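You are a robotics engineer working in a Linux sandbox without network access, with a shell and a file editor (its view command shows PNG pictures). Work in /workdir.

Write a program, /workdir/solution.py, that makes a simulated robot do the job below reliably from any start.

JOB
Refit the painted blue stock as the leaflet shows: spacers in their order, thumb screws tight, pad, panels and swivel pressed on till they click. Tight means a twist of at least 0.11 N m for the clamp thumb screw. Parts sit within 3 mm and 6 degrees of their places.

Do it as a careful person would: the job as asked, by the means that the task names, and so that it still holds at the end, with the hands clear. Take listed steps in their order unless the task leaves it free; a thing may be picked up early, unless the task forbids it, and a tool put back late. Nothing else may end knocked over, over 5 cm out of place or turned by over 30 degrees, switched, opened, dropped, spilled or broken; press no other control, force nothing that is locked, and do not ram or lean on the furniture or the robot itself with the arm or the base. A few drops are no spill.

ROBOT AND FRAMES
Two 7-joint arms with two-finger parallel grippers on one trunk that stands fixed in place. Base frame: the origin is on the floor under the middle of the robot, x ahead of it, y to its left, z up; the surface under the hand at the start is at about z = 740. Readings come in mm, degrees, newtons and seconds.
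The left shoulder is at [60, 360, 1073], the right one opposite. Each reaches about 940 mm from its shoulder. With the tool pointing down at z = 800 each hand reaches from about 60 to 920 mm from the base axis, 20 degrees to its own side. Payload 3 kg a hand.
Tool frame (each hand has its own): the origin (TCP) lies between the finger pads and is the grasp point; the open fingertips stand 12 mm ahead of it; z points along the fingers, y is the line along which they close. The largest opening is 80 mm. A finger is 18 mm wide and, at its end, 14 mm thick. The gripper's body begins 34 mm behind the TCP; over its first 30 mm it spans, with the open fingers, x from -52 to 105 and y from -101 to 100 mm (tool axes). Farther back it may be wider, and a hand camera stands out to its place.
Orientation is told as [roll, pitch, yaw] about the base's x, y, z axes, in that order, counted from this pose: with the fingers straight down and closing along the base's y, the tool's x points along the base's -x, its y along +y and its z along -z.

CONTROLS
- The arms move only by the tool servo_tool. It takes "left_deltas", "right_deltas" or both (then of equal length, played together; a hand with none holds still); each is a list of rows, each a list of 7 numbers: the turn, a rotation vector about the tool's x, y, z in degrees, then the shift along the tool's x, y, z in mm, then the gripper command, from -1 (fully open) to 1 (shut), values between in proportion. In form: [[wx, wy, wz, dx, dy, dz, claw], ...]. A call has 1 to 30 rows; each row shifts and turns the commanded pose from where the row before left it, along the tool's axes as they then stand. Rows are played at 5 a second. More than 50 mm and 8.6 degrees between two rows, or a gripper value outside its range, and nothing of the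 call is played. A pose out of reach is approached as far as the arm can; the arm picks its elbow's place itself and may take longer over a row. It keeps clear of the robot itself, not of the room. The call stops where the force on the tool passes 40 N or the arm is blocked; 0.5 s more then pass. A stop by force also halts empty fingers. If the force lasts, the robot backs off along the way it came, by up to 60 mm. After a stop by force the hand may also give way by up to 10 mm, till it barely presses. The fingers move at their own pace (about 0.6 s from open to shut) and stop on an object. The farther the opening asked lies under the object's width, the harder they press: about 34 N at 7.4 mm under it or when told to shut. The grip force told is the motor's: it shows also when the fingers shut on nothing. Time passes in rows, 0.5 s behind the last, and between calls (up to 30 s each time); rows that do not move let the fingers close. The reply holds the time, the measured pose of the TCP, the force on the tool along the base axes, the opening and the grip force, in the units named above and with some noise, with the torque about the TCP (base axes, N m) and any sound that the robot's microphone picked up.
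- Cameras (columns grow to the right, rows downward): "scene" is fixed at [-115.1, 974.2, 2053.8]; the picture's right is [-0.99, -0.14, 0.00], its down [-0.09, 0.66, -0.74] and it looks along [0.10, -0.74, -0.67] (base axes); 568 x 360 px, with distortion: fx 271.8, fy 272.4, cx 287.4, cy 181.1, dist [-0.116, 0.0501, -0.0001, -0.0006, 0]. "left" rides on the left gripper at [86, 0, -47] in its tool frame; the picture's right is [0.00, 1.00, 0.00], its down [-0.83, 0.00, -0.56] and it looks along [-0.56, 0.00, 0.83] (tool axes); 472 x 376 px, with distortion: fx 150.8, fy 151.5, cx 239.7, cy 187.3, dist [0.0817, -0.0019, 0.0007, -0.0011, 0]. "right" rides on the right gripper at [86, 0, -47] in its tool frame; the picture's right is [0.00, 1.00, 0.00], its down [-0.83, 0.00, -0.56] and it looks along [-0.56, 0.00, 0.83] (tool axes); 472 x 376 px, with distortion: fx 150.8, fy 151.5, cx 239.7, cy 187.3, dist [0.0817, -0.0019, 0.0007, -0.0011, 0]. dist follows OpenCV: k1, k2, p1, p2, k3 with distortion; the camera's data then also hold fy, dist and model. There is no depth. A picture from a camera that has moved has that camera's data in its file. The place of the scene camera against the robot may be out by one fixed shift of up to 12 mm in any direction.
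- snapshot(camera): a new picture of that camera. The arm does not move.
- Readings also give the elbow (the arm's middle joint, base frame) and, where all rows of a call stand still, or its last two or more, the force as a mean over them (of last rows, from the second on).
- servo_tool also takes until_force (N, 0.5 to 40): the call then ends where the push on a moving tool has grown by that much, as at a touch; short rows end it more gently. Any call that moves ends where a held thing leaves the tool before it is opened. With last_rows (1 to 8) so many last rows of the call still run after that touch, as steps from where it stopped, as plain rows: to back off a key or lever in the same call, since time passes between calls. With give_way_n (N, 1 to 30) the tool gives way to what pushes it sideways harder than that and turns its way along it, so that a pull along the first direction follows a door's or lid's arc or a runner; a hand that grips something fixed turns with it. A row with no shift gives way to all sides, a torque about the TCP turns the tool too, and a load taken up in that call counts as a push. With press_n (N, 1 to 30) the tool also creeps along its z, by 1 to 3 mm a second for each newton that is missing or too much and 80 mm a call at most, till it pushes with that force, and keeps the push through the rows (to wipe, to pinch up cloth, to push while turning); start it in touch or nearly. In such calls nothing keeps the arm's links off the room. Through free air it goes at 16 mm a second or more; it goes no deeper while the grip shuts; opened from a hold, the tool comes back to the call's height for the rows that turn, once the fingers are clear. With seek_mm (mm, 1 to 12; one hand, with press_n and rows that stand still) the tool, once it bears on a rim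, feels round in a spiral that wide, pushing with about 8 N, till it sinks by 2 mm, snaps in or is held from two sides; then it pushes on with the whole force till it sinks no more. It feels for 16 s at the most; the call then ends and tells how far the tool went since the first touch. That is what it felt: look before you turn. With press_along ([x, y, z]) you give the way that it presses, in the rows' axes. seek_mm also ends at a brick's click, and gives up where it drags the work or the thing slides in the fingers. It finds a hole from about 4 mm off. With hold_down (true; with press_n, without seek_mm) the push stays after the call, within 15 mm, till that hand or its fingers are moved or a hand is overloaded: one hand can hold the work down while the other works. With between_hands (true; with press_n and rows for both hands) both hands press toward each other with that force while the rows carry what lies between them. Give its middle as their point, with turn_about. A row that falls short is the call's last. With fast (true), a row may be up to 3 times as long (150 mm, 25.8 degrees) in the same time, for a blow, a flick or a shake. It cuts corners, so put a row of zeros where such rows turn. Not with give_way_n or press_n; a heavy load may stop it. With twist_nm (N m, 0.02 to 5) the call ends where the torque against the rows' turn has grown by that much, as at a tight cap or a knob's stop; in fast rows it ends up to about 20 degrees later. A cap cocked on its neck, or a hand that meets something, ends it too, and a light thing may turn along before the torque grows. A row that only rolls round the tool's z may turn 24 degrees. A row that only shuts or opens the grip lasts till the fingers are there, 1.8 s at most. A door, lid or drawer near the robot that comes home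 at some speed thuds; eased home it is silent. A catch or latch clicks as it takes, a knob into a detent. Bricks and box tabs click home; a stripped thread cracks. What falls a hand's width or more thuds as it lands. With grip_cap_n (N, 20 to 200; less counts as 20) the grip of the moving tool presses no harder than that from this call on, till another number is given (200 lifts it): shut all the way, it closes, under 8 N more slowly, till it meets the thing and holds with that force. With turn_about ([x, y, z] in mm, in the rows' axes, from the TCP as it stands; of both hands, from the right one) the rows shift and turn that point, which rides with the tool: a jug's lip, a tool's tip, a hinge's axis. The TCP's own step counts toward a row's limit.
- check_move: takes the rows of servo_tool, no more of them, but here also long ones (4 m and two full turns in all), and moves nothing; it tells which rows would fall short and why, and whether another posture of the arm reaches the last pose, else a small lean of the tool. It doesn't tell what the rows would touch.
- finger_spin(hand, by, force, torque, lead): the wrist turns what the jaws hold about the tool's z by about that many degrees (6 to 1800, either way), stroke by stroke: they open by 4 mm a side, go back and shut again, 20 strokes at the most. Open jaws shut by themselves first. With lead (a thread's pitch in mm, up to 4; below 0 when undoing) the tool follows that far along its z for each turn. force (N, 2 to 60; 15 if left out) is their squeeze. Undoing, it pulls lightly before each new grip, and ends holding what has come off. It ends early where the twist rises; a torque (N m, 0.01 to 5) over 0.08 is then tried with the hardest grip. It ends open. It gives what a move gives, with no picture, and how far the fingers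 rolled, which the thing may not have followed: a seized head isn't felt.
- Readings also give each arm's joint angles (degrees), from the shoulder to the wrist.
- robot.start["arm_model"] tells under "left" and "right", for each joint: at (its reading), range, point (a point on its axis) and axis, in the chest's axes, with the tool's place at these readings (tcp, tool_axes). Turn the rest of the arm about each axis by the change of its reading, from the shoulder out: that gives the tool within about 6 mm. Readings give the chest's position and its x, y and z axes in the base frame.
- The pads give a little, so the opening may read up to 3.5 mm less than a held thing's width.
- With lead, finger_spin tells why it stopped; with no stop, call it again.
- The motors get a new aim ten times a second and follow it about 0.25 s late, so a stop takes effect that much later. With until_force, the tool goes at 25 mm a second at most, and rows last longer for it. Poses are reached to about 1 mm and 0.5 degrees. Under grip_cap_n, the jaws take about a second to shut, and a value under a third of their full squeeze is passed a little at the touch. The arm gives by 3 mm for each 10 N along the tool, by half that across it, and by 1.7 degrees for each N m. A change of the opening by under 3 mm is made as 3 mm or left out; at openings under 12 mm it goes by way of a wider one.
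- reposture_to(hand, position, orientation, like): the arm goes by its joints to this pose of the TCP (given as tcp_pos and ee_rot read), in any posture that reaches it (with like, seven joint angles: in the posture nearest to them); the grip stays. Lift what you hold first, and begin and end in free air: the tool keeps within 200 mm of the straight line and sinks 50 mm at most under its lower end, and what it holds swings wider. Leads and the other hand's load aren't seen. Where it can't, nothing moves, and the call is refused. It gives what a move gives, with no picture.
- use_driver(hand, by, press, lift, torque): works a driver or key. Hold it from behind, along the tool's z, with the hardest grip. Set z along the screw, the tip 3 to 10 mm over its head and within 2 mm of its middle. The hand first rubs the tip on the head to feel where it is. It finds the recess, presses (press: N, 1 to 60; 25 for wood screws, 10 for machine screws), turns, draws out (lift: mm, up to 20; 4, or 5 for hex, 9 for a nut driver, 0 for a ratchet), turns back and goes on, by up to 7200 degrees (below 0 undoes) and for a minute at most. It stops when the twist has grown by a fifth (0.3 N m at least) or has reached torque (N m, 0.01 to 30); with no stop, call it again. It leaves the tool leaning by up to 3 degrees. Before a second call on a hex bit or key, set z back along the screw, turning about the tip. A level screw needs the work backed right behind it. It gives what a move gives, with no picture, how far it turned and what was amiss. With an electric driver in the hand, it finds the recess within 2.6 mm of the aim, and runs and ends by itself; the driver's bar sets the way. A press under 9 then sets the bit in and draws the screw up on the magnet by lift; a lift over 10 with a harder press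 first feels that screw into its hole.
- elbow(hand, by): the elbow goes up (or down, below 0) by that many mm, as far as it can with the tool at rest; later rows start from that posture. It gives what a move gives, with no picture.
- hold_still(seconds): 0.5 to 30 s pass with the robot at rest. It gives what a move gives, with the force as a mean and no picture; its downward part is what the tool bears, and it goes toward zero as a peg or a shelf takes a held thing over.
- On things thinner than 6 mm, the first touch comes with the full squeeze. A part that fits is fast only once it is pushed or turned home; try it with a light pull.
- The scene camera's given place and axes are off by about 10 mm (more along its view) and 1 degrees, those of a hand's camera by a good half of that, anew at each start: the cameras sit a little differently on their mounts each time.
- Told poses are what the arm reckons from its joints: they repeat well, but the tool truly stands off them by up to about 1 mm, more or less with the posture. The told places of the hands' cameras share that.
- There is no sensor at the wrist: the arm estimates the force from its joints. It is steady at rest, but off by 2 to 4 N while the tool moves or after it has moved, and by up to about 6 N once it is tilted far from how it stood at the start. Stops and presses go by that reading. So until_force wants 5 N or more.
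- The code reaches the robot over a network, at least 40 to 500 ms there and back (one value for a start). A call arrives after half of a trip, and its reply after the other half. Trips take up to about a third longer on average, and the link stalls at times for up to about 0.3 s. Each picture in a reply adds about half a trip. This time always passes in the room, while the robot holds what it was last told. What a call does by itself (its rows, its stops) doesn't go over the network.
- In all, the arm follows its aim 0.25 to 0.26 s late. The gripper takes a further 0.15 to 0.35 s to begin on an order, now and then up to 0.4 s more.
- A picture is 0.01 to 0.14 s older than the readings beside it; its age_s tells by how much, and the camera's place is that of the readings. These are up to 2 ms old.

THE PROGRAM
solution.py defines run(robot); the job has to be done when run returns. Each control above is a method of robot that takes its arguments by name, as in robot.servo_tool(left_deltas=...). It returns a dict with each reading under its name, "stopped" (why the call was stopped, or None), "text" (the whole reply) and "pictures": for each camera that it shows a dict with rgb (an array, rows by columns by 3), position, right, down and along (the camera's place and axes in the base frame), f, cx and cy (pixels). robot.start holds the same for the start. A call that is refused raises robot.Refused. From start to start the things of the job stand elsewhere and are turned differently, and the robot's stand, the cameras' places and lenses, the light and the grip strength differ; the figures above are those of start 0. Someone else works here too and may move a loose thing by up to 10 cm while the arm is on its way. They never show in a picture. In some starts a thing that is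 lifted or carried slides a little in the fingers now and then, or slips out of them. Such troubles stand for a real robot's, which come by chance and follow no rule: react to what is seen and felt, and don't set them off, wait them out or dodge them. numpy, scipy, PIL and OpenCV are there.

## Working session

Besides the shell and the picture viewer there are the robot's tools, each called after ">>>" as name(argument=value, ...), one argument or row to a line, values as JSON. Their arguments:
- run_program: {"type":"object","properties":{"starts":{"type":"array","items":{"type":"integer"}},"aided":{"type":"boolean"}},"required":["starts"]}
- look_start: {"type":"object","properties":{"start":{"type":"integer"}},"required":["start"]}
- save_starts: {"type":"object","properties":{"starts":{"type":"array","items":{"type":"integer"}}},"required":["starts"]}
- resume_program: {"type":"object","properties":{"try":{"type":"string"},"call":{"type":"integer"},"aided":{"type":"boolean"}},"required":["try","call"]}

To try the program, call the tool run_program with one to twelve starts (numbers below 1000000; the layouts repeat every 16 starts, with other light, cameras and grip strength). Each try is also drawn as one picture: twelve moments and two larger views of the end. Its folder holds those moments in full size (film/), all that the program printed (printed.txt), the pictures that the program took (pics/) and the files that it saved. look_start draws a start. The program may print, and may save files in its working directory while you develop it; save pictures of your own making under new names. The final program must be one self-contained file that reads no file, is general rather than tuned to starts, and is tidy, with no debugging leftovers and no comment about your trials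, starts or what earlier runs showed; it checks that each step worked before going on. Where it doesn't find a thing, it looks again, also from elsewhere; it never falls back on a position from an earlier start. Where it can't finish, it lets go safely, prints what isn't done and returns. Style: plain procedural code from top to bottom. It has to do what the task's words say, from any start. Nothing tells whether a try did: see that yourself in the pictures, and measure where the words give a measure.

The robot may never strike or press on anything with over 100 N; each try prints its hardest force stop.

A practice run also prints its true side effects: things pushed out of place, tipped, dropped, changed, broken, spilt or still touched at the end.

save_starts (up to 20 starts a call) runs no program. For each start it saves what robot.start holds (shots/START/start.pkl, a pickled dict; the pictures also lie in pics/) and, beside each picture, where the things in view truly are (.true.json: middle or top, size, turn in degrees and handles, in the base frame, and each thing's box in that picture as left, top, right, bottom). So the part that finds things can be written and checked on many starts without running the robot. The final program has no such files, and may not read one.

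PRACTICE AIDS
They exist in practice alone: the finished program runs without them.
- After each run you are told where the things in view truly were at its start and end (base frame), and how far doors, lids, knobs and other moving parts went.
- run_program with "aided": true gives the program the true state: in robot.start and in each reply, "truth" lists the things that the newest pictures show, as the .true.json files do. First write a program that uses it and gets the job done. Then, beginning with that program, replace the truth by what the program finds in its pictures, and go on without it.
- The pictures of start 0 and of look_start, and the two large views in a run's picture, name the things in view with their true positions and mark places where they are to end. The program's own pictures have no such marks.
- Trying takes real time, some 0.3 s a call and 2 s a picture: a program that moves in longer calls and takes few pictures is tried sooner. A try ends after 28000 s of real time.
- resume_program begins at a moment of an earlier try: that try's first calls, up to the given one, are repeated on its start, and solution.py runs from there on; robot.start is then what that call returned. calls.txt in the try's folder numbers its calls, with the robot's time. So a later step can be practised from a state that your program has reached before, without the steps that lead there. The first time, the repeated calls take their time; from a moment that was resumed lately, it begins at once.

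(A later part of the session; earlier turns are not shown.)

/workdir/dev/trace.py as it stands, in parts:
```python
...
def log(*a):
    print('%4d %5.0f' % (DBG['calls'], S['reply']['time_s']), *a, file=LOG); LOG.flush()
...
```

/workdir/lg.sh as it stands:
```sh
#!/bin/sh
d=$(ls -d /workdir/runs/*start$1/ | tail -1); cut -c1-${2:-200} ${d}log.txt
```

>>> run_program(
  starts=[61,62,63,64,65,66,67,68,69,70,71,72],
  aided=true,
)

```text
start 61: the program ran to its end; ended at 1499 s after 1025 calls; force stops 0; side effects: none; picture: runs/078_start61/film.png
truly, at the start (base frame, mm): white butt spacer middle [635.0, -264.0, 771.0], turned 0.0 degrees; grey butt spacer middle [635.0, -159.0, 771.0], turned 0.0 degrees; orange butt spacer middle [635.0, -212.0, 771.0], turned 0.0 degrees; blue cheek rest middle [469.0, -338.0, 771.0], turned 114.0 degrees; black recoil pad middle [635.0, -318.0, 771.0], turned 0.0 degrees; clamp thumb screw middle [616.0, 449.0, 765.0], turned -62.0 degrees; clamp thumb screw middle [517.0, 158.0, 765.0], turned 10.0 degrees; carbon side panel middle [729.0, 435.0, 756.0], turned -177.0 degrees; rubber grip panel middle [482.0, 258.0, 762.0], turned 125.0 degrees; push button swivel middle [469.0, 345.0, 784.0], turned 0.0 degrees; blue butt stock middle [626.0, 143.0, 785.0], turned -90.0 degrees; beige work board middle [580.0, 70.0, 764.0], turned -90.0 degrees; stock leaflet middle [918.0, 30.0, 873.0], turned -88.0 degrees
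truly, at the end (base frame, mm): white butt spacer middle [627.0, -28.0, 784.0], turned -1.0 degrees; grey butt spacer middle [626.0, -36.0, 784.0], turned -1.0 degrees; orange butt spacer middle [627.0, -44.0, 784.0], turned -1.0 degrees; blue cheek rest middle [587.0, 70.0, 785.0], turned -90.0 degrees; black recoil pad middle [626.0, -61.0, 785.0], turned -1.0 degrees; clamp thumb screw middle [600.0, 109.0, 808.0], turned 138.0 degrees; clamp thumb screw middle [599.0, 31.0, 808.0], turned 177.0 degrees; carbon side panel middle [650.0, 96.0, 805.0], turned 89.0 degrees; rubber grip panel middle [652.0, 242.0, 806.0], turned 89.0 degrees; push button swivel middle [657.0, 0.0, 815.0], turned -91.0 degrees; blue butt stock middle [627.0, 144.0, 785.0], turned -91.0 degrees; beige work board middle [580.0, 71.0, 764.0], turned -90.0 degrees; stock leaflet middle [918.0, 30.0, 873.0], turned -88.0 degrees
trying again: the carbon panel has slipped
done

start 62: the program ran to its end; ended at 1444 s after 1021 calls; force stops 0; side effects: none; picture: runs/078_start62/film.png
truly, at the start (base frame, mm): white butt spacer middle [585.0, -364.0, 771.0], turned 0.0 degrees; grey butt spacer middle [585.0, -259.0, 771.0], turned 0.0 degrees; orange butt spacer middle [585.0, -312.0, 771.0], turned 0.0 degrees; blue cheek rest middle [420.0, 22.0, 771.0], turned 163.0 degrees; black recoil pad middle [585.0, -418.0, 771.0], turned 0.0 degrees; clamp thumb screw middle [531.0, 268.0, 765.0], turned 119.0 degrees; clamp thumb screw middle [690.0, 341.0, 765.0], turned -45.0 degrees; carbon side panel middle [630.0, 320.0, 764.0], turned -90.0 degrees; rubber grip panel middle [496.0, 356.0, 762.0], turned 88.0 degrees; push button swivel middle [419.0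, 245.0, 784.0], turned 0.0 degrees; blue butt stock middle [576.0, 43.0, 785.0], turned -90.0 degrees; beige work board middle [530.0, -30.0, 764.0], turned -90.0 degrees; stock leaflet middle [842.0, -49.0, 873.0], turned -89.0 degrees
truly, at the end (base frame, mm): white butt spacer middle [575.0, -129.0, 784.0], turned -1.0 degrees; grey butt spacer middle [575.0, -137.0, 784.0], turned -1.0 degrees; orange butt spacer middle [575.0, -145.0, 784.0], turned -1.0 degrees; blue cheek rest middle [536.0, -31.0, 785.0], turned -91.0 degrees; black recoil pad middle [574.0, -163.0, 785.0], turned -1.0 degrees; clamp thumb screw middle [550.0, 7.0, 808.0], turned 153.0 degrees; clamp thumb screw middle [548.0, -71.0, 808.0], turned 161.0 degrees; carbon side panel middle [600.0, -6.0, 805.0], turned -91.0 degrees; rubber grip panel middle [603.0, 140.0, 806.0], turned 89.0 degrees; push button swivel middle [606.0, -102.0, 815.0], turned -92.0 degrees; blue butt stock middle [577.0, 42.0, 785.0], turned -91.0 degrees; beige work board middle [530.0, -30.0, 764.0], turned -90.0 degrees; stock leaflet middle [842.0, -49.0, 873.0], turned -89.0 degrees
trying again: a part has been moved
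done

start 63: the program ran to its end; ended at 1638 s after 1049 calls; force stops 1, the hardest at 40 N; side effects: none; picture: runs/078_start63/film.png
truly, at the start (base frame, mm): white butt spacer middle [635.0, -314.0, 771.0], turned 0.0 degrees; grey butt spacer middle [635.0, -209.0, 771.0], turned 0.0 degrees; orange butt spacer middle [635.0, -262.0, 771.0], turned 0.0 degrees; blue cheek rest middle [480.0, 9.0, 771.0], turned 118.0 degrees; black recoil pad middle [635.0, -368.0, 771.0], turned 0.0 degrees; clamp thumb screw middle [592.0, 301.0, 766.0], turned -168.0 degrees; clamp thumb screw middle [504.0, 348.0, 766.0], turned -15.0 degrees; carbon side panel middle [746.0, 376.0, 755.0], turned 41.0 degrees; rubber grip panel middle [484.0, 162.0, 762.0], turned 160.0 degrees; push button swivel middle [469.0, 295.0, 784.0], turned 0.0 degrees; blue butt stock middle [626.0, 93.0, 785.0], turned -90.0 degrees; beige work board middle [580.0, 20.0, 764.0], turned -90.0 degrees; stock leaflet middle [908.0, 17.0, 873.0], turned -84.0 degrees
truly, at the end (base frame, mm): white butt spacer middle [628.0, -78.0, 784.0], turned -1.0 degrees; grey butt spacer middle [628.0, -86.0, 784.0], turned -1.0 degrees; orange butt spacer middle [628.0, -94.0, 784.0], turned -1.0 degrees; blue cheek rest middle [587.0, 19.0, 785.0], turned -90.0 degrees; black recoil pad middle [627.0, -111.0, 785.0], turned -1.0 degrees; clamp thumb screw middle [602.0, 59.0, 808.0], turned 171.0 degrees; clamp thumb screw middle [601.0, -19.0, 808.0], turned -166.0 degrees; carbon side panel middle [652.0, 46.0, 805.0], turned 89.0 degrees; rubber grip panel middle [653.0, 192.0, 806.0], turned 89.0 degrees; push button swivel middle [658.0, -50.0, 815.0],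 turned -92.0 degrees; blue butt stock middle [628.0, 94.0, 785.0], turned -91.0 degrees; beige work board middle [580.0, 21.0, 764.0], turned -90.0 degrees; stock leaflet middle [908.0, 17.0, 873.0], turned -84.0 degrees
trying again: the second thumb screw was not gripped well
done

start 64: the program ran to its end; ended at 2536 s after 1555 calls; force stops 1, the hardest at 41 N; side effects: none; picture: runs/078_start64/film.png
truly, at the start (base frame, mm): white butt spacer middle [685.0, -314.0, 771.0], turned 0.0 degrees; grey butt spacer middle [685.0, -209.0, 771.0], turned 0.0 degrees; orange butt spacer middle [685.0, -262.0, 771.0], turned 0.0 degrees; blue cheek rest middle [513.0, -399.0, 771.0], turned 156.0 degrees; black recoil pad middle [685.0, -368.0, 771.0], turned 0.0 degrees; clamp thumb screw middle [567.0, 453.0, 765.0], turned 56.0 degrees; clamp thumb screw middle [528.0, 129.0, 765.0], turned -60.0 degrees; carbon side panel middle [745.0, 370.0, 764.0], turned 167.0 degrees; rubber grip panel middle [584.0, 346.0, 763.0], turned 107.0 degrees; push button swivel middle [519.0, 295.0, 784.0], turned 0.0 degrees; blue butt stock middle [676.0, 92.0, 785.0], turned -90.0 degrees; beige work board middle [630.0, 20.0, 764.0], turned -90.0 degrees; stock leaflet middle [960.0, 78.0, 873.0], turned -87.0 degrees
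truly, at the end (base frame, mm): white butt spacer middle [680.0, -80.0, 784.0], turned 0.0 degrees; grey butt spacer middle [680.0, -88.0, 784.0], turned 0.0 degrees; orange butt spacer middle [681.0, -96.0, 784.0], turned 0.0 degrees; blue cheek rest middle [639.0, 17.0, 785.0], turned -90.0 degrees; black recoil pad middle [680.0, -113.0, 785.0], turned 0.0 degrees; clamp thumb screw middle [652.0, -22.0, 808.0], turned -167.0 degrees; clamp thumb screw middle [651.0, 56.0, 808.0], turned 168.0 degrees; carbon side panel middle [701.0, 44.0, 805.0], turned 90.0 degrees; rubber grip panel middle [700.0, 190.0, 806.0], turned 90.0 degrees; push button swivel middle [710.0, -52.0, 815.0], turned -89.0 degrees; blue butt stock middle [677.0, 92.0, 785.0], turned -90.0 degrees; beige work board middle [631.0, 20.0, 764.0], turned -90.0 degrees; stock leaflet middle [960.0, 78.0, 873.0], turned -87.0 degrees
trying again: the swivel is not in its seat
trying again: the swivel is not where it was
trying again: the swivel is not where it was
trying again: the swivel is not where it was
trying again: the swivel is not in its seat
trying again: the swivel is not where it was
trying again: the swivel is not where it was
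trying again: the swivel is not in its seat
trying again: the swivel is not where it was
not done: swivel

start 65: the program ran to its end; ended at 1832 s after 1055 calls; force stops 1, the hardest at 40 N; side effects: none; picture: runs/078_start65/film.png
truly, at the start (base frame, mm): white butt spacer middle [585.0, -214.0, 771.0], turned 0.0 degrees; grey butt spacer middle [585.0, -109.0, 771.0], turned 0.0 degrees; orange butt spacer middle [585.0, -162.0, 771.0], turned 0.0 degrees; blue cheek rest middle [417.0, -44.0, 771.0], turned 140.0 degrees; black recoil pad middle [585.0, -268.0, 771.0], turned 0.0 degrees; clamp thumb screw middle [474.0, 114.0, 765.0], turned -51.0 degrees; carbon side panel middle [637.0, 502.0, 764.0], turned -179.0 degrees; rubber grip panel middle [444.0, 339.0, 762.0], turned 69.0 degrees; blue butt stock middle [576.0, 192.0, 785.0], turned -90.0 degrees; stock leaflet middle [813.0, 136.0, 873.0], turned -89.0 degrees; beige work board middle [530.0, 120.0, 764.0], turned -90.0 degrees; wooden rod handle middle [810.0, 595.0, 811.0], turned -90.0 degrees
truly, at the end (base frame, mm): white butt spacer middle [574.0, 22.0, 784.0], turned -1.0 degrees; grey butt spacer middle [574.0, 14.0, 784.0], turned -1.0 degrees; orange butt spacer middle [574.0, 6.0, 784.0], turned -1.0 degrees; blue cheek rest middle [537.0, 120.0, 785.0], turned -91.0 degrees; black recoil pad middle [574.0, -11.0, 785.0], turned -1.0 degrees; clamp thumb screw middle [548.0, 81.0, 808.0], turned 137.0 degrees; clamp thumb screw middle [550.0, 159.0, 808.0], turned -167.0 degrees; carbon side panel middle [600.0, 145.0, 805.0], turned 89.0 degrees; rubber grip panel middle [603.0, 291.0, 806.0], turned 89.0 degrees; push button swivel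 middle [605.0, 49.0, 815.0], turned -92.0 degrees; blue butt stock middle [577.0, 194.0, 785.0], turned -91.0 degrees; beige work board middle [530.0, 121.0, 764.0], turned -90.0 degrees; stock leaflet middle [813.0, 136.0, 873.0], turned -89.0 degrees
done

start 66: the program ran to its end; ended at 3522 s after 2207 calls; force stops 0; side effects: none; picture: runs/078_start66/film.png
truly, at the start (base frame, mm): white butt spacer middle [635.0, -264.0, 771.0], turned 0.0 degrees; grey butt spacer middle [635.0, -159.0, 771.0], turned 0.0 degrees; orange butt spacer middle [635.0, -212.0, 771.0], turned 0.0 degrees; blue cheek rest middle [466.0, -235.0, 771.0], turned 93.0 degrees; black recoil pad middle [635.0, -318.0, 771.0], turned 0.0 degrees; clamp thumb screw middle [739.0, 278.0, 765.0], turned -77.0 degrees; clamp thumb screw middle [459.0, 192.0, 765.0], turned -54.0 degrees; carbon side panel middle [680.0, 420.0, 764.0], turned -90.0 degrees; rubber grip panel middle [617.0, 392.0, 762.0], turned -178.0 degrees; push button swivel middle [469.0, 345.0, 784.0], turned 0.0 degrees; blue butt stock middle [626.0, 142.0, 785.0], turned -90.0 degrees; beige work board middle [580.0, 70.0, 764.0], turned -90.0 degrees; stock leaflet middle [928.0, 192.0, 873.0], turned -88.0 degrees; brass rod guide middle [715.0, 595.0, 767.0], turned -90.0 degrees; wooden rod handle middle [860.0, 545.0, 811.0], turned -90.0 degrees
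truly, at the end (base frame, mm): white butt spacer middle [625.0, -29.0, 784.0], turned -1.0 degrees; grey butt spacer middle [625.0, -37.0, 784.0], turned -1.0 degrees; orange butt spacer middle [625.0, -45.0, 784.0], turned -1.0 degrees; blue cheek rest middle [587.0, 69.0, 785.0], turned -91.0 degrees; black recoil pad middle [624.0, -62.0, 785.0], turned -1.0 degrees; clamp thumb screw middle [599.0, 30.0, 808.0], turned -103.0 degrees; clamp thumb screw middle [600.0, 108.0, 808.0], turned 47.0 degrees; carbon side panel middle [650.0, 95.0, 805.0], turned -91.0 degrees; rubber grip panel middle [653.0, 241.0, 806.0], turned 89.0 degrees; push button swivel middle [656.0, -2.0, 815.0], turned -93.0 degrees; blue butt stock middle [627.0, 143.0, 785.0], turned -91.0 degrees; beige work board middle [580.0, 71.0, 764.0], turned -90.0 degrees; stock leaflet middle [928.0, 192.0, 873.0], turned -88.0 degrees
trying again: the second thumb screw is not where it was
trying again: the second thumb screw cannot be gripped for its seat
trying again: the second thumb screw cannot be gripped for its seat
trying again: the second thumb screw cannot be gripped for its seat
trying again: the second thumb screw cannot be gripped for its seat
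trying again: the second thumb screw cannot be gripped for its seat
trying again: the second thumb screw cannot be gripped for its seat
trying again: the second thumb screw cannot be gripped for its seat
trying again: the second thumb screw cannot be gripped for its seat
trying again: the swivel is not in its seat
trying again: the swivel is not where it was
trying again: the swivel is not where it was
trying again: the swivel is not where it was
trying again: the swivel is not where it was
trying again: the swivel is not where it was
trying again: the swivel is not where it was
trying again: the swivel is not where it was
trying again: the swivel is not where it was
trying again: the swivel is not where it was
not done: swivel

start 67: the program ran to its end; ended at 1879 s after 1193 calls; force stops 1, the hardest at 40 N; side effects: none; picture: runs/078_start67/film.png
truly, at the start (base frame, mm): white butt spacer middle [635.0, -364.0, 771.0], turned 0.0 degrees; grey butt spacer middle [635.0, -259.0, 771.0], turned 0.0 degrees; orange butt spacer middle [635.0, -312.0, 771.0], turned 0.0 degrees; blue cheek rest middle [458.0, -405.0, 771.0], turned -170.0 degrees; black recoil pad middle [635.0, -418.0, 771.0], turned 0.0 degrees; clamp thumb screw middle [766.0, 186.0, 749.0], turned -37.0 degrees; clamp thumb screw middle [477.0, 54.0, 766.0], turned 89.0 degrees; carbon side panel middle [755.0, 100.0, 748.0], turned -87.0 degrees; rubber grip panel middle [563.0, 367.0, 762.0], turned -144.0 degrees; push button swivel middle [469.0, 245.0, 784.0], turned 0.0 degrees; blue butt stock middle [626.0, 43.0, 785.0], turned -90.0 degrees; beige work board middle [580.0, -30.0, 764.0], turned -90.0 degrees
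truly, at the end (base frame, mm): white butt spacer middle [627.0, -127.0, 784.0], turned -1.0 degrees; grey butt spacer middle [627.0, -136.0, 784.0], turned -1.0 degrees; orange butt spacer middle [627.0, -144.0, 784.0], turned -1.0 degrees; blue cheek rest middle [588.0, -30.0, 785.0], turned -91.0 degrees; black recoil pad middle [627.0, -161.0, 785.0], turned -1.0 degrees; clamp thumb screw middle [601.0, -69.0, 808.0], turned 166.0 degrees; clamp thumb screw middle [602.0, 9.0, 808.0], turned -135.0 degrees; carbon side panel middle [652.0, -4.0, 805.0], turned -91.0 degrees; rubber grip panel middle [654.0, 142.0, 806.0], turned -91.0 degrees; push button swivel middle [658.0, -100.0, 815.0], turned -91.0 degrees; blue butt stock middle [628.0, 44.0, 785.0], turned -91.0 degrees; beige work board middle [580.0, -29.0, 764.0], turned -90.0 degrees; stock leaflet middle [892.0, -58.0, 873.0], turned -86.0 degrees
done

start 68: the program ran to its end; ended at 1431 s after 968 calls; force stops 1, the hardest at 40 N; side effects: none; picture: runs/078_start68/film.png
truly, at the start (base frame, mm): white butt spacer middle [585.0, -214.0, 771.0], turned 0.0 degrees; grey butt spacer middle [585.0, -109.0, 771.0], turned 0.0 degrees; orange butt spacer middle [585.0, -162.0, 771.0], turned 0.0 degrees; blue cheek rest middle [413.0, 1.0, 771.0], turned 151.0 degrees; black recoil pad middle [585.0, -268.0, 771.0], turned 0.0 degrees; clamp thumb screw middle [513.0, 422.0, 766.0], turned -32.0 degrees; clamp thumb screw middle [501.0, 502.0, 766.0], turned -54.0 degrees; carbon side panel middle [698.0, 448.0, 755.0], turned 47.0 degrees; rubber grip panel middle [369.0, 286.0, 756.0], turned 52.0 degrees; push button swivel middle [419.0, 395.0, 784.0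], turned 0.0 degrees; blue butt stock middle [576.0, 193.0, 785.0], turned -90.0 degrees; beige work board middle [530.0, 120.0, 764.0], turned -90.0 degrees; stock leaflet middle [844.0, 108.0, 873.0], turned -87.0 degrees; wooden rod handle middle [810.0, 595.0, 811.0], turned -90.0 degrees
truly, at the end (base frame, mm): white butt spacer middle [572.0, 22.0, 784.0], turned -2.0 degrees; grey butt spacer middle [572.0, 14.0, 784.0], turned -2.0 degrees; orange butt spacer middle [571.0, 6.0, 784.0], turned -2.0 degrees; blue cheek rest middle [535.0, 121.0, 785.0], turned -91.0 degrees; black recoil pad middle [571.0, -11.0, 785.0], turned -2.0 degrees; clamp thumb screw middle [546.0, 81.0, 808.0], turned 119.0 degrees; clamp thumb screw middle [548.0, 159.0, 808.0], turned -122.0 degrees; carbon side panel middle [598.0, 145.0, 805.0], turned 88.0 degrees; rubber grip panel middle [602.0, 291.0, 806.0], turned 88.0 degrees; push button swivel middle [603.0, 49.0, 815.0], turned -92.0 degrees; blue butt stock middle [575.0, 194.0, 785.0], turned -92.0 degrees; beige work board middle [530.0, 121.0, 764.0], turned -90.0 degrees; stock leaflet middle [844.0, 108.0, 873.0], turned -87.0 degrees
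done

start 69: the program ran to its end; ended at 1857 s after 1047 calls; force stops 0; side effects: none; picture: runs/078_start69/film.png
truly, at the start (base frame, mm): white butt spacer middle [685.0, -264.0, 771.0], turned 0.0 degrees; grey butt spacer middle [685.0, -159.0, 771.0], turned 0.0 degrees; orange butt spacer middle [685.0, -212.0, 771.0], turned 0.0 degrees; blue cheek rest middle [523.0, -3.0, 771.0], turned 88.0 degrees; black recoil pad middle [685.0, -318.0, 771.0], turned 0.0 degrees; clamp thumb screw middle [492.0, 499.0, 766.0], turned -131.0 degrees; clamp thumb screw middle [573.0, 384.0, 762.0], turned -104.0 degrees; carbon side panel middle [697.0, 355.0, 760.0], turned 167.0 degrees; rubber grip panel middle [795.0, 322.0, 750.0], turned -1.0 degrees; push button swivel middle [519.0, 345.0, 784.0], turned 0.0 degrees; blue butt stock middle [676.0, 143.0, 785.0], turned -90.0 degrees; beige work board middle [630.0, 70.0, 764.0], turned -90.0 degrees
truly, at the end (base frame, mm): white butt spacer middle [674.0, -28.0, 784.0], turned -1.0 degrees; grey butt spacer middle [673.0, -36.0, 784.0], turned -1.0 degrees; orange butt spacer middle [673.0, -44.0, 784.0], turned -1.0 degrees; blue cheek rest middle [636.0, 71.0, 785.0], turned -91.0 degrees; black recoil pad middle [673.0, -61.0, 785.0], turned -1.0 degrees; clamp thumb screw middle [649.0, 109.0, 808.0], turned 133.0 degrees; clamp thumb screw middle [647.0, 31.0, 808.0], turned 14.0 degrees; carbon side panel middle [698.0, 96.0, 805.0], turned 89.0 degrees; rubber grip panel middle [701.0, 242.0, 806.0], turned -91.0 degrees; push button swivel middle [705.0, 0.0, 815.0], turned -91.0 degrees; blue butt stock middle [675.0, 144.0, 785.0], turned -91.0 degrees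; beige work board middle [630.0, 71.0, 764.0], turned -90.0 degrees; stock leaflet middle [926.0, 48.0, 873.0], turned -97.0 degrees
trying again: the cheek rest has slipped
done

start 70: the program ran to its end; ended at 1514 s after 1015 calls; force stops 1, the hardest at 40 N; side effects: none; picture: runs/078_start70/film.png
truly, at the start (base frame, mm): white butt spacer middle [635.0, -214.0, 771.0], turned 0.0 degrees; grey butt spacer middle [635.0, -109.0, 771.0], turned 0.0 degrees; orange butt spacer middle [635.0, -162.0, 771.0], turned 0.0 degrees; blue cheek rest middle [465.0, 3.0, 771.0], turned -140.0 degrees; black recoil pad middle [635.0, -268.0, 771.0], turned 0.0 degrees; clamp thumb screw middle [613.0, 409.0, 765.0], turned 114.0 degrees; clamp thumb screw middle [459.0, 283.0, 765.0], turned -36.0 degrees; carbon side panel middle [740.0, 429.0, 755.0], turned -118.0 degrees; rubber grip panel middle [412.0, 457.0, 750.0], turned 168.0 degrees; push button swivel middle [469.0, 395.0, 784.0], turned 0.0 degrees; blue butt stock middle [626.0, 192.0, 785.0], turned -90.0 degrees; beige work board middle [580.0, 120.0, 764.0], turned -90.0 degrees
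truly, at the end (base frame, mm): white butt spacer middle [624.0, 22.0, 784.0], turned -2.0 degrees; grey butt spacer middle [623.0, 14.0, 784.0], turned -2.0 degrees; orange butt spacer middle [623.0, 6.0, 784.0], turned -2.0 degrees; blue cheek rest middle [586.0, 120.0, 785.0], turned -91.0 degrees; black recoil pad middle [622.0, -12.0, 785.0], turned -2.0 degrees; clamp thumb screw middle [600.0, 159.0, 808.0], turned 104.0 degrees; clamp thumb screw middle [598.0, 81.0, 808.0], turned -165.0 degrees; carbon side panel middle [650.0, 145.0, 805.0], turned -92.0 degrees; rubber grip panel middle [654.0, 291.0, 806.0], turned 88.0 degrees; push button swivel middle [655.0, 48.0, 815.0], turned -92.0 degrees; blue butt stock middle [627.0, 193.0, 785.0], turned -92.0 degrees; beige work board middle [580.0, 121.0, 764.0], turned -90.0 degrees; stock leaflet middle [938.0, 143.0, 873.0], turned -104.0 degrees
done

start 71: the program ran to its end; ended at 1702 s after 1136 calls; force stops 1, the hardest at 40 N; side effects: none; picture: runs/078_start71/film.png
truly, at the start (base frame, mm): white butt spacer middle [685.0, -314.0, 771.0], turned 0.0 degrees; grey butt spacer middle [685.0, -209.0, 771.0], turned 0.0 degrees; orange butt spacer middle [685.0, -262.0, 771.0], turned 0.0 degrees; blue cheek rest middle [539.0, 49.0, 771.0], turned 92.0 degrees; black recoil pad middle [685.0, -368.0, 771.0], turned 0.0 degrees; clamp thumb screw middle [767.0, 289.0, 765.0], turned -115.0 degrees; clamp thumb screw middle [503.0, 224.0, 765.0], turned 75.0 degrees; carbon side panel middle [769.0, 380.0, 757.0], turned -49.0 degrees; rubber grip panel middle [559.0, 407.0, 762.0], turned -12.0 degrees; push button swivel middle [519.0, 295.0, 784.0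], turned 0.0 degrees; blue butt stock middle [676.0, 93.0, 785.0], turned -90.0 degrees; beige work board middle [630.0, 20.0, 764.0], turned -90.0 degrees; stock leaflet middle [926.0, 100.0, 873.0], turned -87.0 degrees; brass rod guide middle [765.0, 545.0, 767.0], turned -90.0 degrees
truly, at the end (base frame, mm): white butt spacer middle [677.0, -78.0, 784.0], turned -1.0 degrees; grey butt spacer middle [677.0, -86.0, 784.0], turned -1.0 degrees; orange butt spacer middle [677.0, -94.0, 784.0], turned -1.0 degrees; blue cheek rest middle [638.0, 20.0, 785.0], turned -92.0 degrees; black recoil pad middle [677.0, -111.0, 785.0], turned -1.0 degrees; clamp thumb screw middle [650.0, -19.0, 808.0], turned -159.0 degrees; clamp thumb screw middle [652.0, 59.0, 808.0], turned -166.0 degrees; carbon side panel middle [701.0, 46.0, 805.0], turned -91.0 degrees; rubber grip panel middle [703.0, 192.0, 806.0], turned -91.0 degrees; push button swivel middle [708.0, -50.0, 815.0], turned -91.0 degrees; blue butt stock middle [678.0, 94.0, 785.0], turned -91.0 degrees; beige work board middle [630.0, 21.0, 764.0], turned -90.0 degrees; stock leaflet middle [926.0, 100.0, 873.0], turned -87.0 degrees
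done

start 72: the program ran to its end; ended at 1750 s after 1113 calls; force stops 1, the hardest at 40 N; side effects: none; picture: runs/078_start72/film.png
truly, at the start (base frame, mm): white butt spacer middle [535.0, -214.0, 771.0], turned 0.0 degrees; grey butt spacer middle [535.0, -109.0, 771.0], turned 0.0 degrees; orange butt spacer middle [535.0, -162.0, 771.0], turned 0.0 degrees; blue cheek rest middle [367.0, -49.0, 771.0], turned 85.0 degrees; black recoil pad middle [535.0, -268.0, 771.0], turned 0.0 degrees; clamp thumb screw middle [370.0, 358.0, 765.0], turned -5.0 degrees; clamp thumb screw middle [335.0, 214.0, 765.0], turned -55.0 degrees; carbon side panel middle [536.0, 502.0, 764.0], turned -140.0 degrees; rubber grip panel middle [321.0, 278.0, 756.0], turned 91.0 degrees; push button swivel middle [369.0, 395.0, 784.0], turned 0.0 degrees; blue butt stock middle [526.0, 193.0, 785.0], turned -90.0 degrees; beige work board middle [480.0, 120.0, 764.0], turned -90.0 degrees; stock leaflet middle [805.0, 180.0, 873.0], turned -101.0 degrees
truly, at the end (base frame, mm): white butt spacer middle [525.0, 22.0, 784.0], turned -1.0 degrees; grey butt spacer middle [525.0, 14.0, 784.0], turned -1.0 degrees; orange butt spacer middle [525.0, 6.0, 784.0], turned -1.0 degrees; blue cheek rest middle [487.0, 120.0, 785.0], turned -91.0 degrees; black recoil pad middle [525.0, -11.0, 785.0], turned -1.0 degrees; clamp thumb screw middle [500.0, 159.0, 808.0], turned -141.0 degrees; clamp thumb screw middle [499.0, 81.0, 808.0], turned -132.0 degrees; carbon side panel middle [550.0, 146.0, 805.0], turned -91.0 degrees; rubber grip panel middle [552.0, 292.0, 806.0], turned 89.0 degrees; push button swivel middle [556.0, 49.0, 815.0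], turned -92.0 degrees; blue butt stock middle [527.0, 194.0, 785.0], turned -91.0 degrees; beige work board middle [480.0, 121.0, 764.0], turned -90.0 degrees; stock leaflet middle [805.0, 180.0, 873.0], turned -101.0 degrees
trying again: the second thumb screw sits too askew in the fingers
done
```

```bash
cd /workdir; cat fl.sh; echo; awk '/PART swivel/{f=1} f' runs/078_start64/log.txt | grep -v "     feel" | cut -c1-210 | head -70
```

```text
#!/bin/sh
# filtered log
./lg.sh $1 ${2:-170} | grep -v "score -\?0.[01]\|SHORT\|  far " | uniq -f2

 916  1582 PART swivel real 863
 928  1594    stock [  2.7   1.4 784.7] yaw -0.8 err [ 0.7  0.3 -0.3] yaw -1.0
 941  1607    fit swivel score 0.43 at [-155.7  202.6  779.8] yaw 90.7 tilt 2.8 | err [1.1 0.6 1.4] true yaw 0.0 tilt 0 pics [136]
 942  1607   pick left swivel cost 0.9 lean [-0.4 -2.8] yaw 12 at [0.  0.  8.5] cant 0
 946  1618     shut on 12.6 miss [ 0.3  0.3 -0.4] F [-0.5 -0.7  1. ] J [7.5, 20.6, 0.2, 144.4, -1.8, 12.3, 21.4]
 947  1619    picked w 12.6
 953  1628    inhand swivel shift [-0.   0.2 -2. ] turn [0.1 0.8 0.2] w 12.6 at [  32.5 -143.4  835.1] yaw -1.0 tilt 0.5 | err [ 0.4 -1.5  2.8] true yaw -92.0 tilt 3 pic 140
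 981  1662       heard: snap
 981  1663      press left 12 at [  31.6 -145.4  817.7] F [-2.6  1.3 11.5]
 982  1665       SHORT left [0.  0.1 2.6] at [708.5 -52.4 817.6] [0.5, -1.3, -79.5] J [21.3, 59.6, 17.2, 65.7, -17.1, 55.8, -39.8] F [0.  0.  6.8]
 984  1668       SHORT left [-0.7  0.3 -4.4] at [707.8 -52.2 835.6] [0.1, -1.0, -79.1] J [21.2, 58.0, 17.5, 65.7, -16.6, 57.9, -39.7] F [ 0.5  0.2 -0.7]
 997  1680    stock [  2.3   1.5 784.9] yaw -0.8 err [ 0.3  0.5 -0.1] yaw -1.0
 997  1680    fit swivel score 0.18 at [  32.3 -144.   811.4] yaw 5.9 tilt 2.6 | err [ 0.5 -1.   2. ] true yaw -92.0 tilt 0 pics [141]
 997  1680 TROUBLE <run_path>.Trouble: the swivel is not in its seat ['f', 'refit', 'is_home']
 999  1683 PART swivel real 917
 999  1683   survey
1028  1717    leaflet [186. -20.   0.] 3.0 score 0.59
1028  1717    far swivel score 0.14 at [-75.9 110.  815.8] yaw -81.5 tilt 1.4 | err [-107.8  253.     6.5] true yaw -92.0 tilt 0 pics [144]
1028  1717    far swivel score 0.18 at [  29.9 -150.8  816.7] yaw -77.2 tilt 0.4 | err [-2.1 -7.8  7.4] true yaw -92.0 tilt 0 pics [144]
1028  1717    far swivel score 0.11 at [-183.7 -462.8  759.1] yaw -64.2 tilt 70.3 | err [-215.5 -325.2  -54. ] true yaw -92.0 tilt 0 pics [144]
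1028  1717    far swivel score 0.19 at [  36.9 -134.6  802.8] yaw -23.2 tilt 79.8 | err [ 10.4   8.  -11.2] true yaw -92.0 tilt 0 pics [144]
1028  1717   recover swivel
1041  1744    fit swivel score 0.06 at [  36.6 -138.1  812.5] yaw -27.8 tilt 80.4 | err [10.1  4.9 -1.6] true yaw -92.0 tilt 0 pics [151]
1041  1744    fit swivel score 0.03 at [  68.7 -107.4  816.5] yaw -68.1 tilt 3.5 | err [36.3 35.4  7.2] true yaw -92.0 tilt 0 pics [151]
1041  1744    fit swivel score 0.03 at [ 64.4 -60.  815.7] yaw -73.0 tilt 1.0 | err [32.3 82.9  6.4] true yaw -92.0 tilt 0 pics [151]
1041  1744    fit swivel score 0.10 at [  31.4 -153.8  818.6] yaw -62.5 tilt 3.2 | err [ -1.  -10.9   9.2] true yaw -92.0 tilt 0 pics [151]
1041  1744    fit swivel score 0.03 at [ 66.5 -21.1 815.3] yaw -82.4 tilt 1.8 | err [ 34.7 121.7   6. ] true yaw -92.0 tilt 0 pics [151]
1041  1744    fit swivel score 0.15 at [  21.  -152.2  809.4] yaw -9.1 tilt 79.6 | err [ -9.5 -14.6  -4.6] true yaw -92.0 tilt 0 pics [151]
1041  1744    fit swivel score 0.03 at [  61.4 -103.1  809.2] yaw -140.1 tilt 85.4 | err [24.5 42.8 -5.3] true yaw -92.0 tilt 0 pics [151]
1041  1744    fit swivel score 0.07 at [ 59.8 -51.  810.7] yaw -140.7 tilt 79.2 | err [22.5 90.1 -3.2] true yaw -92.0 tilt 0 pics [151]
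1041  1744    fit swivel score 0.07 at [ 61.  -19.6 810. ] yaw 9.3 tilt 68.7 | err [ 32.3 127.4  -3. ] true yaw -92.0 tilt 0 pics [151]
1041  1744    fit swivel score 0.03 at [  68.7 -107.4  816.5] yaw -68.1 tilt 3.5 | err [36.3 35.4  7.2] true yaw -92.0 tilt 0 pics [151]
1041  1744    fit swivel score 0.03 at [ 64.4 -60.  815.7] yaw -73.0 tilt 1.0 | err [32.3 82.9  6.4] true yaw -92.0 tilt 0 pics [151]
1041  1744    fit swivel score 0.10 at [  31.4 -153.8  818.6] yaw -62.5 tilt 3.2 | err [ -1.  -10.9   9.2] true yaw -92.0 tilt 0 pics [151]
1041  1744    fit swivel score 0.03 at [ 66.5 -21.1 815.3] yaw -82.4 tilt 1.8 | err [ 34.7 121.7   6. ] true yaw -92.0 tilt 0 pics [151]
1041  1744    fit swivel score 0.15 at [  21.  -152.2  809.4] yaw -9.1 tilt 79.6 | err [ -9.5 -14.6  -4.6] true yaw -92.0 tilt 0 pics [151]
1041  1744    fit swivel score 0.03 at [  61.4 -103.1  809.2] yaw -140.1 tilt 85.4 | err [24.5 42.8 -5.3] true yaw -92.0 tilt 0 pics [151]
1041  1744    fit swivel score 0.07 at [ 59.8 -51.  810.7] yaw -140.7 tilt 79.2 | err [22.5 90.1 -3.2] true yaw -92.0 tilt 0 pics [151]
1041  1744    fit swivel score 0.07 at [ 61.  -19.6 810. ] yaw 9.3 tilt 68.7 | err [ 32.3 127.4  -3. ] true yaw -92.0 tilt 0 pics [151]
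1053  1768    fit swivel score 0.15 at [  25.7 -151.4  807.5] yaw 0.4 tilt 80.1 | err [ -4.7 -13.9  -6.5] true yaw -92.0 tilt 0 pics [154]
1053  1768    fit swivel score 0.12 at [  30.1 -135.   811.5] yaw -91.2 tilt 5.8 | err [-1.4  7.9  2.1] true yaw -92.0 tilt 0 pics [154]
1053  1768    fit swivel score 0.14 at [  29.3 -141.8  815.4] yaw -4.2 tilt 90.4 | err [-3.3 -4.5  0.4] true yaw -92.0 tilt 0 pics [154]
1053  1768    fit swivel score 0.12 at [  30.1 -135.   811.5] yaw -91.2 tilt 5.8 | err [-1.4  7.9  2.1] true yaw -92.0 tilt 0 pics [154]
1053  1768    fit swivel score 0.14 at [  29.3 -141.8  815.4] yaw -4.2 tilt 90.4 | err [-3.3 -4.5  0.4] true yaw -92.0 tilt 0 pics [154]
1065  1788    fit swivel score 0.16 at [  29.7 -141.9  818. ] yaw 2.5 tilt 92.1 | err [-2.3 -4.6  2.8] true yaw -92.0 tilt 0 pics [157]
1065  1788    fit swivel score 0.18 at [  32.3 -135.3  816.2] yaw -91.8 tilt 8.5 | err [-0.6  7.7  6.8] true yaw -92.0 tilt 0 pics [157]
1065  1788    fit swivel score 0.01 at [  72.1 -105.7  818.5] yaw -66.3 tilt 7.7 | err [39.3 37.1  9.1] true yaw -92.0 tilt 0 pics [157]
1065  1788    fit swivel score 0.04 at [ 68.5 -73.8 816.3] yaw -68.8 tilt 1.6 | err [36.3 69.1  6.9] true yaw -92.0 tilt 0 pics [157]
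1065  1788    fit swivel score 0.05 at [ 54.3 -34.5 815.4] yaw -64.8 tilt 0.9 | err [ 22.4 108.4   6. ] true yaw -92.0 tilt 0 pics [157]
1065  1788    fit swivel score 0.13 at [  29.6 -142.7  817.9] yaw -21.9 tilt 77.7 | err [-2.7 -5.3  4.2] true yaw -92.0 tilt 0 pics [157]
1065  1788    fit swivel score 0.02 at [ 53.1 -43.5 809.6] yaw 170.9 tilt 95.7 | err [26.8 99.7 -6. ] true yaw -92.0 tilt 0 pics [157]
1065  1788    fit swivel score 0.02 at [  67.2 -106.9  815.2] yaw -42.2 tilt 112.5 | err [31.4 39.8 -2. ] true yaw -92.0 tilt 0 pics [157]
1065  1788    fit swivel score 0.08 at [ -67.2 -160.5  803.1] yaw -12.6 tilt 66.2 | err [-94.8 -14.8  -9.6] true yaw -92.0 tilt 0 pics [157]
1065  1788    fit swivel score 0.18 at [  32.3 -135.3  816.2] yaw -91.8 tilt 8.5 | err [-0.6  7.7  6.8] true yaw -92.0 tilt 0 pics [157]
1065  1788    fit swivel score 0.01 at [  72.1 -105.7  818.5] yaw -66.3 tilt 7.7 | err [39.3 37.1  9.1] true yaw -92.0 tilt 0 pics [157]
1065  1788    fit swivel score 0.04 at [ 68.5 -73.8 816.3] yaw -68.8 tilt 1.6 | err [36.3 69.1  6.9] true yaw -92.0 tilt 0 pics [157]
1065  1788    fit swivel score 0.05 at [ 54.3 -34.5 815.4] yaw -64.8 tilt 0.9 | err [ 22.4 108.4   6. ] true yaw -92.0 tilt 0 pics [157]
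1065  1788    fit swivel score 0.13 at [  29.6 -142.7  817.9] yaw -21.9 tilt 77.7 | err [-2.7 -5.3  4.2] true yaw -92.0 tilt 0 pics [157]
1065  1788    fit swivel score 0.02 at [ 53.1 -43.5 809.6] yaw 170.9 tilt 95.7 | err [26.8 99.7 -6. ] true yaw -92.0 tilt 0 pics [157]
1065  1788    fit swivel score 0.02 at [  67.2 -106.9  815.2] yaw -42.2 tilt 112.5 | err [31.4 39.8 -2. ] true yaw -92.0 tilt 0 pics [157]
1065  1788    fit swivel score 0.08 at [ -67.2 -160.5  803.1] yaw -12.6 tilt 66.2 | err [-94.8 -14.8  -9.6] true yaw -92.0 tilt 0 pics [157]
1065  1788 TROUBLE <run_path>.Trouble: the swivel is not where it was ['f', 'refit', 'f', 'recover', 'locate']
1067  1803 PART swivel real 1022
1067  1803   survey
1087  1830       SHORT right [ 2.2 -1.3  0.3] at [ 645.  -108.3  882.6] [-0.2, 14.9, -0.4] J [4.3, 37.6, 21.2, 93.4, -7.8, 65.1, 27.4] F [-1.2 -0.1 -0.8]
1098  1840    leaflet [186. -20.   0.] 3.0 score 0.59
1098  1840    far swivel score 0.11 at [-181.9 -405.5  763.4] yaw -85.0 tilt 1.9 pics [160]
1098  1840    far swivel score 0.23 at [  59.1 -137.8  808.5] yaw 138.3 tilt 73.4 pics [160]
1098  1840   recover swivel
1101  1860       SHORT left [ 4.6  1.8 -1.1] at [660.7 -54.4 875.6] [7.3, 7.6, -134.1] J [18.8, 43.1, 20.4, 89.1, -28.8, 44.4, -81.7] F [0.9 0.5 1.5]
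```

```bash
cd /workdir && awk '/PART swivel/{f=1} f' runs/078_start66/log.txt | grep -v "     feel" | cut -c1-210 | head -40; cat dev/w4.py
```

```text
1631  2665 PART swivel real 1614
1643  2676    stock [ -0.3   0.7 785.4] yaw -1.2 err [-0.2 -1.   0.4] yaw -1.0
1655  2689    fit swivel score 0.39 at [-155.5  202.6  780. ] yaw 89.6 tilt 0.4 | err [ 0.9 -0.8  1.6] true yaw 0.0 tilt 0 pics [293]
1656  2689   pick left swivel cost 0.0 lean [-0.1 -0.4] yaw 11 at [0.  0.  8.5] cant 0
1660  2697     shut on 12.8 miss [ 0.   0.2 -0.3] F [1.5 0.2 0.1] J [1.9, 15.7, 0.3, 152.8, 0.4, 11.2, 12.6]
1661  2699    picked w 12.8
1667  2707    inhand swivel shift [-0.  -0.  -0.8] turn [-0.   0.7  0.3] w 12.8 at [  29.8 -143.9  833.8] yaw -1.7 tilt 0.8 | err [-0.3 -0.7  1.5] true yaw -93.0 tilt 1 pic 297
1677  2721       heard: snap
1677  2722      press left 12 at [  29.3 -143.3  817.8] F [-1.1  2.5 10.3]
1678  2724       SHORT left [0.  0.  2.7] at [655.2  -2.  817.8] [-0.2, -0.8, -79.9] J [16.5, 46.1, 17.4, 90.8, -16.5, 45.3, -39.5] F [-0.8  1.6  6.9]
1680  2727       SHORT left [-1.   0.2 -4.4] at [654.2  -1.8 835.7] [-0.5, -0.7, -79.3] J [16.2, 44.2, 17.9, 91.3, -15.7, 47.1, -39.3] F [ 2.1  1.1 -0.8]
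1693  2738    stock [  0.5   0.  785.4] yaw -1.1 err [-0.4 -1.7  0.4] yaw -1.0
1693  2738    fit swivel score 0.18 at [  30.4 -145.3  811. ] yaw -2.6 tilt 1.1 | err [ 0.2 -2.   1.7] true yaw -93.0 tilt 0 pics [298]
1693  2738 TROUBLE <run_path>.Trouble: the swivel is not in its seat ['f', 'refit', 'is_home']
1695  2741 PART swivel real 1650
1695  2741   survey
1724  2774    leaflet [206.  48.   0.] 1.4 score 0.61
1724  2774    far swivel score 0.17 at [-82.5   9.5 816.1] yaw -106.3 tilt 6.0 | err [-111.8  152.7    6.7] true yaw -93.0 tilt 0 pics [301]
1724  2774    far swivel score 0.11 at [-184.4 -459.3  758.8] yaw -73.0 tilt 71.7 | err [-214.9 -321.1  -54.4] true yaw -93.0 tilt 0 pics [301]
1724  2774    far swivel score 0.18 at [  2.3 133.5 811.7] yaw -99.1 tilt 87.3 | err [-22.1 274.6  -3. ] true yaw -93.0 tilt 0 pics [301]
1724  2774    far swivel score 0.22 at [-69.7  12.9 804.1] yaw -179.8 tilt 82.7 | err [-102.   151.2  -10.2] true yaw -93.0 tilt 0 pics [301]
1724  2774    far swivel score 0.16 at [  30.6 -139.9  814. ] yaw -3.7 tilt 79.9 | err [6.  3.7 0. ] true yaw -93.0 tilt 0 pics [301]
1724  2774   recover swivel
1737  2801    fit swivel score 0.02 at [-67.7  14.6 806.3] yaw -168.1 tilt 65.2 | err [-100.4  153.6   -6.3] true yaw -93.0 tilt 0 pics [308]
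1737  2801    fit swivel score 0.03 at [-32.3  43.2 815.4] yaw -90.9 tilt 5.8 | err [-61.5 186.5   6.1] true yaw -93.0 tilt 0 pics [308]
1737  2801    fit swivel score 0.05 at [-54.6  84.9 814.4] yaw -89.9 tilt 1.0 | err [-84.4 228.3   5. ] true yaw -93.0 tilt 0 pics [308]
1737  2801    fit swivel score 0.01 at [-66.8  36.8 814.2] yaw -68.0 tilt 1.6 | err [-96.5 180.3   4.9] true yaw -93.0 tilt 0 pics [308]
1737  2801    fit swivel score 0.07 at [ -6.7  48.9 815.6] yaw -70.6 tilt 3.1 | err [-36.2 192.2   6.2] true yaw -93.0 tilt 0 pics [308]
1737  2801    fit swivel score 0.03 at [-27.   44.4 812.6] yaw 88.8 tilt 111.8 | err [-56.7 182.5  -4.5] true yaw -93.0 tilt 0 pics [308]
1737  2801    fit swivel score 0.06 at [-55.3  92.9 805.6] yaw -85.9 tilt 100.5 | err [-87.1 241.5 -10.4] true yaw -93.0 tilt 0 pics [308]
1737  2801    fit swivel score 0.02 at [-60.6  36.6 807.7] yaw 67.8 tilt 103.5 | err [-95.5 177.9  -8.6] true yaw -93.0 tilt 0 pics [308]
1737  2801    fit swivel score 0.06 at [ -4.4  49.6 808.3] yaw -169.6 tilt 114.5 | err [-30.3 196.3  -9. ] true yaw -93.0 tilt 0 pics [308]
1737  2801    fit swivel score 0.03 at [-32.3  43.2 815.4] yaw -90.9 tilt 5.8 | err [-61.5 186.5   6.1] true yaw -93.0 tilt 0 pics [308]
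1737  2801    fit swivel score 0.05 at [-54.6  84.9 814.4] yaw -89.9 tilt 1.0 | err [-84.4 228.3   5. ] true yaw -93.0 tilt 0 pics [308]
1737  2801    fit swivel score 0.01 at [-66.8  36.8 814.2] yaw -68.0 tilt 1.6 | err [-96.5 180.3   4.9] true yaw -93.0 tilt 0 pics [308]
1737  2801    fit swivel score 0.07 at [ -6.7  48.9 815.6] yaw -70.6 tilt 3.1 | err [-36.2 192.2   6.2] true yaw -93.0 tilt 0 pics [308]
1737  2801    fit swivel score 0.03 at [-27.   44.4 812.6] yaw 88.8 tilt 111.8 | err [-56.7 182.5  -4.5] true yaw -93.0 tilt 0 pics [308]
1737  2801    fit swivel score 0.06 at [-55.3  92.9 805.6] yaw -85.9 tilt 100.5 | err [-87.1 241.5 -10.4] true yaw -93.0 tilt 0 pics [308]
1737  2801    fit swivel score 0.02 at [-60.6  36.6 807.7] yaw 67.8 tilt 103.5 | err [-95.5 177.9  -8.6] true yaw -93.0 tilt 0 pics [308]
1737  2801    fit swivel score 0.06 at [ -4.4  49.6 808.3] yaw -169.6 tilt 114.5 | err [-30.3 196.3  -9. ] true yaw -93.0 tilt 0 pics [308]
exec(open('dev/base.py').read())
ims=[]
for f in sys.argv[1:]:
    d = load('runs/'+f+'.pkl'); name=d['name']; pose=d['result'][0]
    for v in d['views']:
        im = overlay(v, [(looks(name,pose), pose)], scale=2)
        uv = project(v,[pose[0]])[0]*2
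        ims.append(im.crop((int(uv[0]-200),int(uv[1]-190),int(uv[0]+200),int(uv[1]+190))))
    ims += [Image.new('RGB',(400,380))]*(3-len(d['views']))
sheet(ims,3)
```

```bash
cd /workdir && cat > dev/scores.py <<'P'
import glob,re,sys,collections
res=collections.defaultdict(list)
for f in sorted(sum([glob.glob('runs/%s_start*/log.txt'%r) for r in sys.argv[1:]],[])):
    L=open(f).read().split('\n')
    for i,l in enumerate(L):
        m=re.search(r'(  home|NOT HOME) (.*)',l) or re.search(r'(Trouble): the (.*) is not in its seat',l)
        if m:
            for k in range(i-1,max(i-40,0),-1):
                if '   stock' in L[k]: break
            n=re.search(r'fit (.*) score (\S+)',L[k+1])
            if n: res[m.group(2)].append((float(n.group(2)),f.split('/')[1][9:]+('' if 'home' in m.group(1) else '!')))
for k,v in res.items(): print(k, ' '.join('%.2f(%s)'%x for x in sorted(v)[:9]), 'median', sorted(v)[len(v)//2][0])
P
python3 dev/scores.py 078 076 075 074 073 072 071 070; python3 dev/w4.py 078_start64/fit141 078_start66/fit298
```

```text
orange spacer 0.34(63) 0.54(56) 0.56(72) 0.58(49) 0.61(60) 0.63(64) 0.65(69) 0.66(68) 0.70(66) median 0.7
recoil pad 0.72(52) 0.79(59) 0.79(67) 0.80(49) 0.80(60) 0.80(64) 0.81(69) 0.83(53) 0.83(65) median 0.85
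white spacer 0.35(56) 0.38(69) 0.40(72) 0.41(64) 0.42(65) 0.47(71) 0.48(70) 0.52(63) 0.52(67) median 0.52
grey spacer 0.31(64) 0.31(67) 0.31(71) 0.31(72) 0.34(56) 0.34(62) 0.34(63) 0.34(66) 0.34(70) median 0.34
first thumb screw 0.38(53) 0.42(59) 0.43(56) 0.43(60) 0.43(62) 0.51(70) 0.52(67) 0.52(69) 0.53(63) median 0.53
second thumb screw 0.44(59) 0.45(60) 0.47(56) 0.49(53) 0.53(65) 0.55(69) 0.58(67) 0.58(71) 0.59(63) median 0.59
rubber panel 0.57(69) 0.66(60) 0.71(59) 0.77(56) 0.77(63) 0.77(64) 0.79(65) 0.79(66) 0.79(70) median 0.79
carbon panel 0.58(60) 0.68(63) 0.68(69) 0.70(56) 0.72(59) 0.72(66) 0.73(67) 0.74(65) 0.74(72) median 0.74
swivel 0.18(64!) 0.18(64!) 0.18(66!) 0.19(64!) 0.21(63) 0.21(69) 0.21(70) 0.22(61) 0.22(65) median 0.22
```

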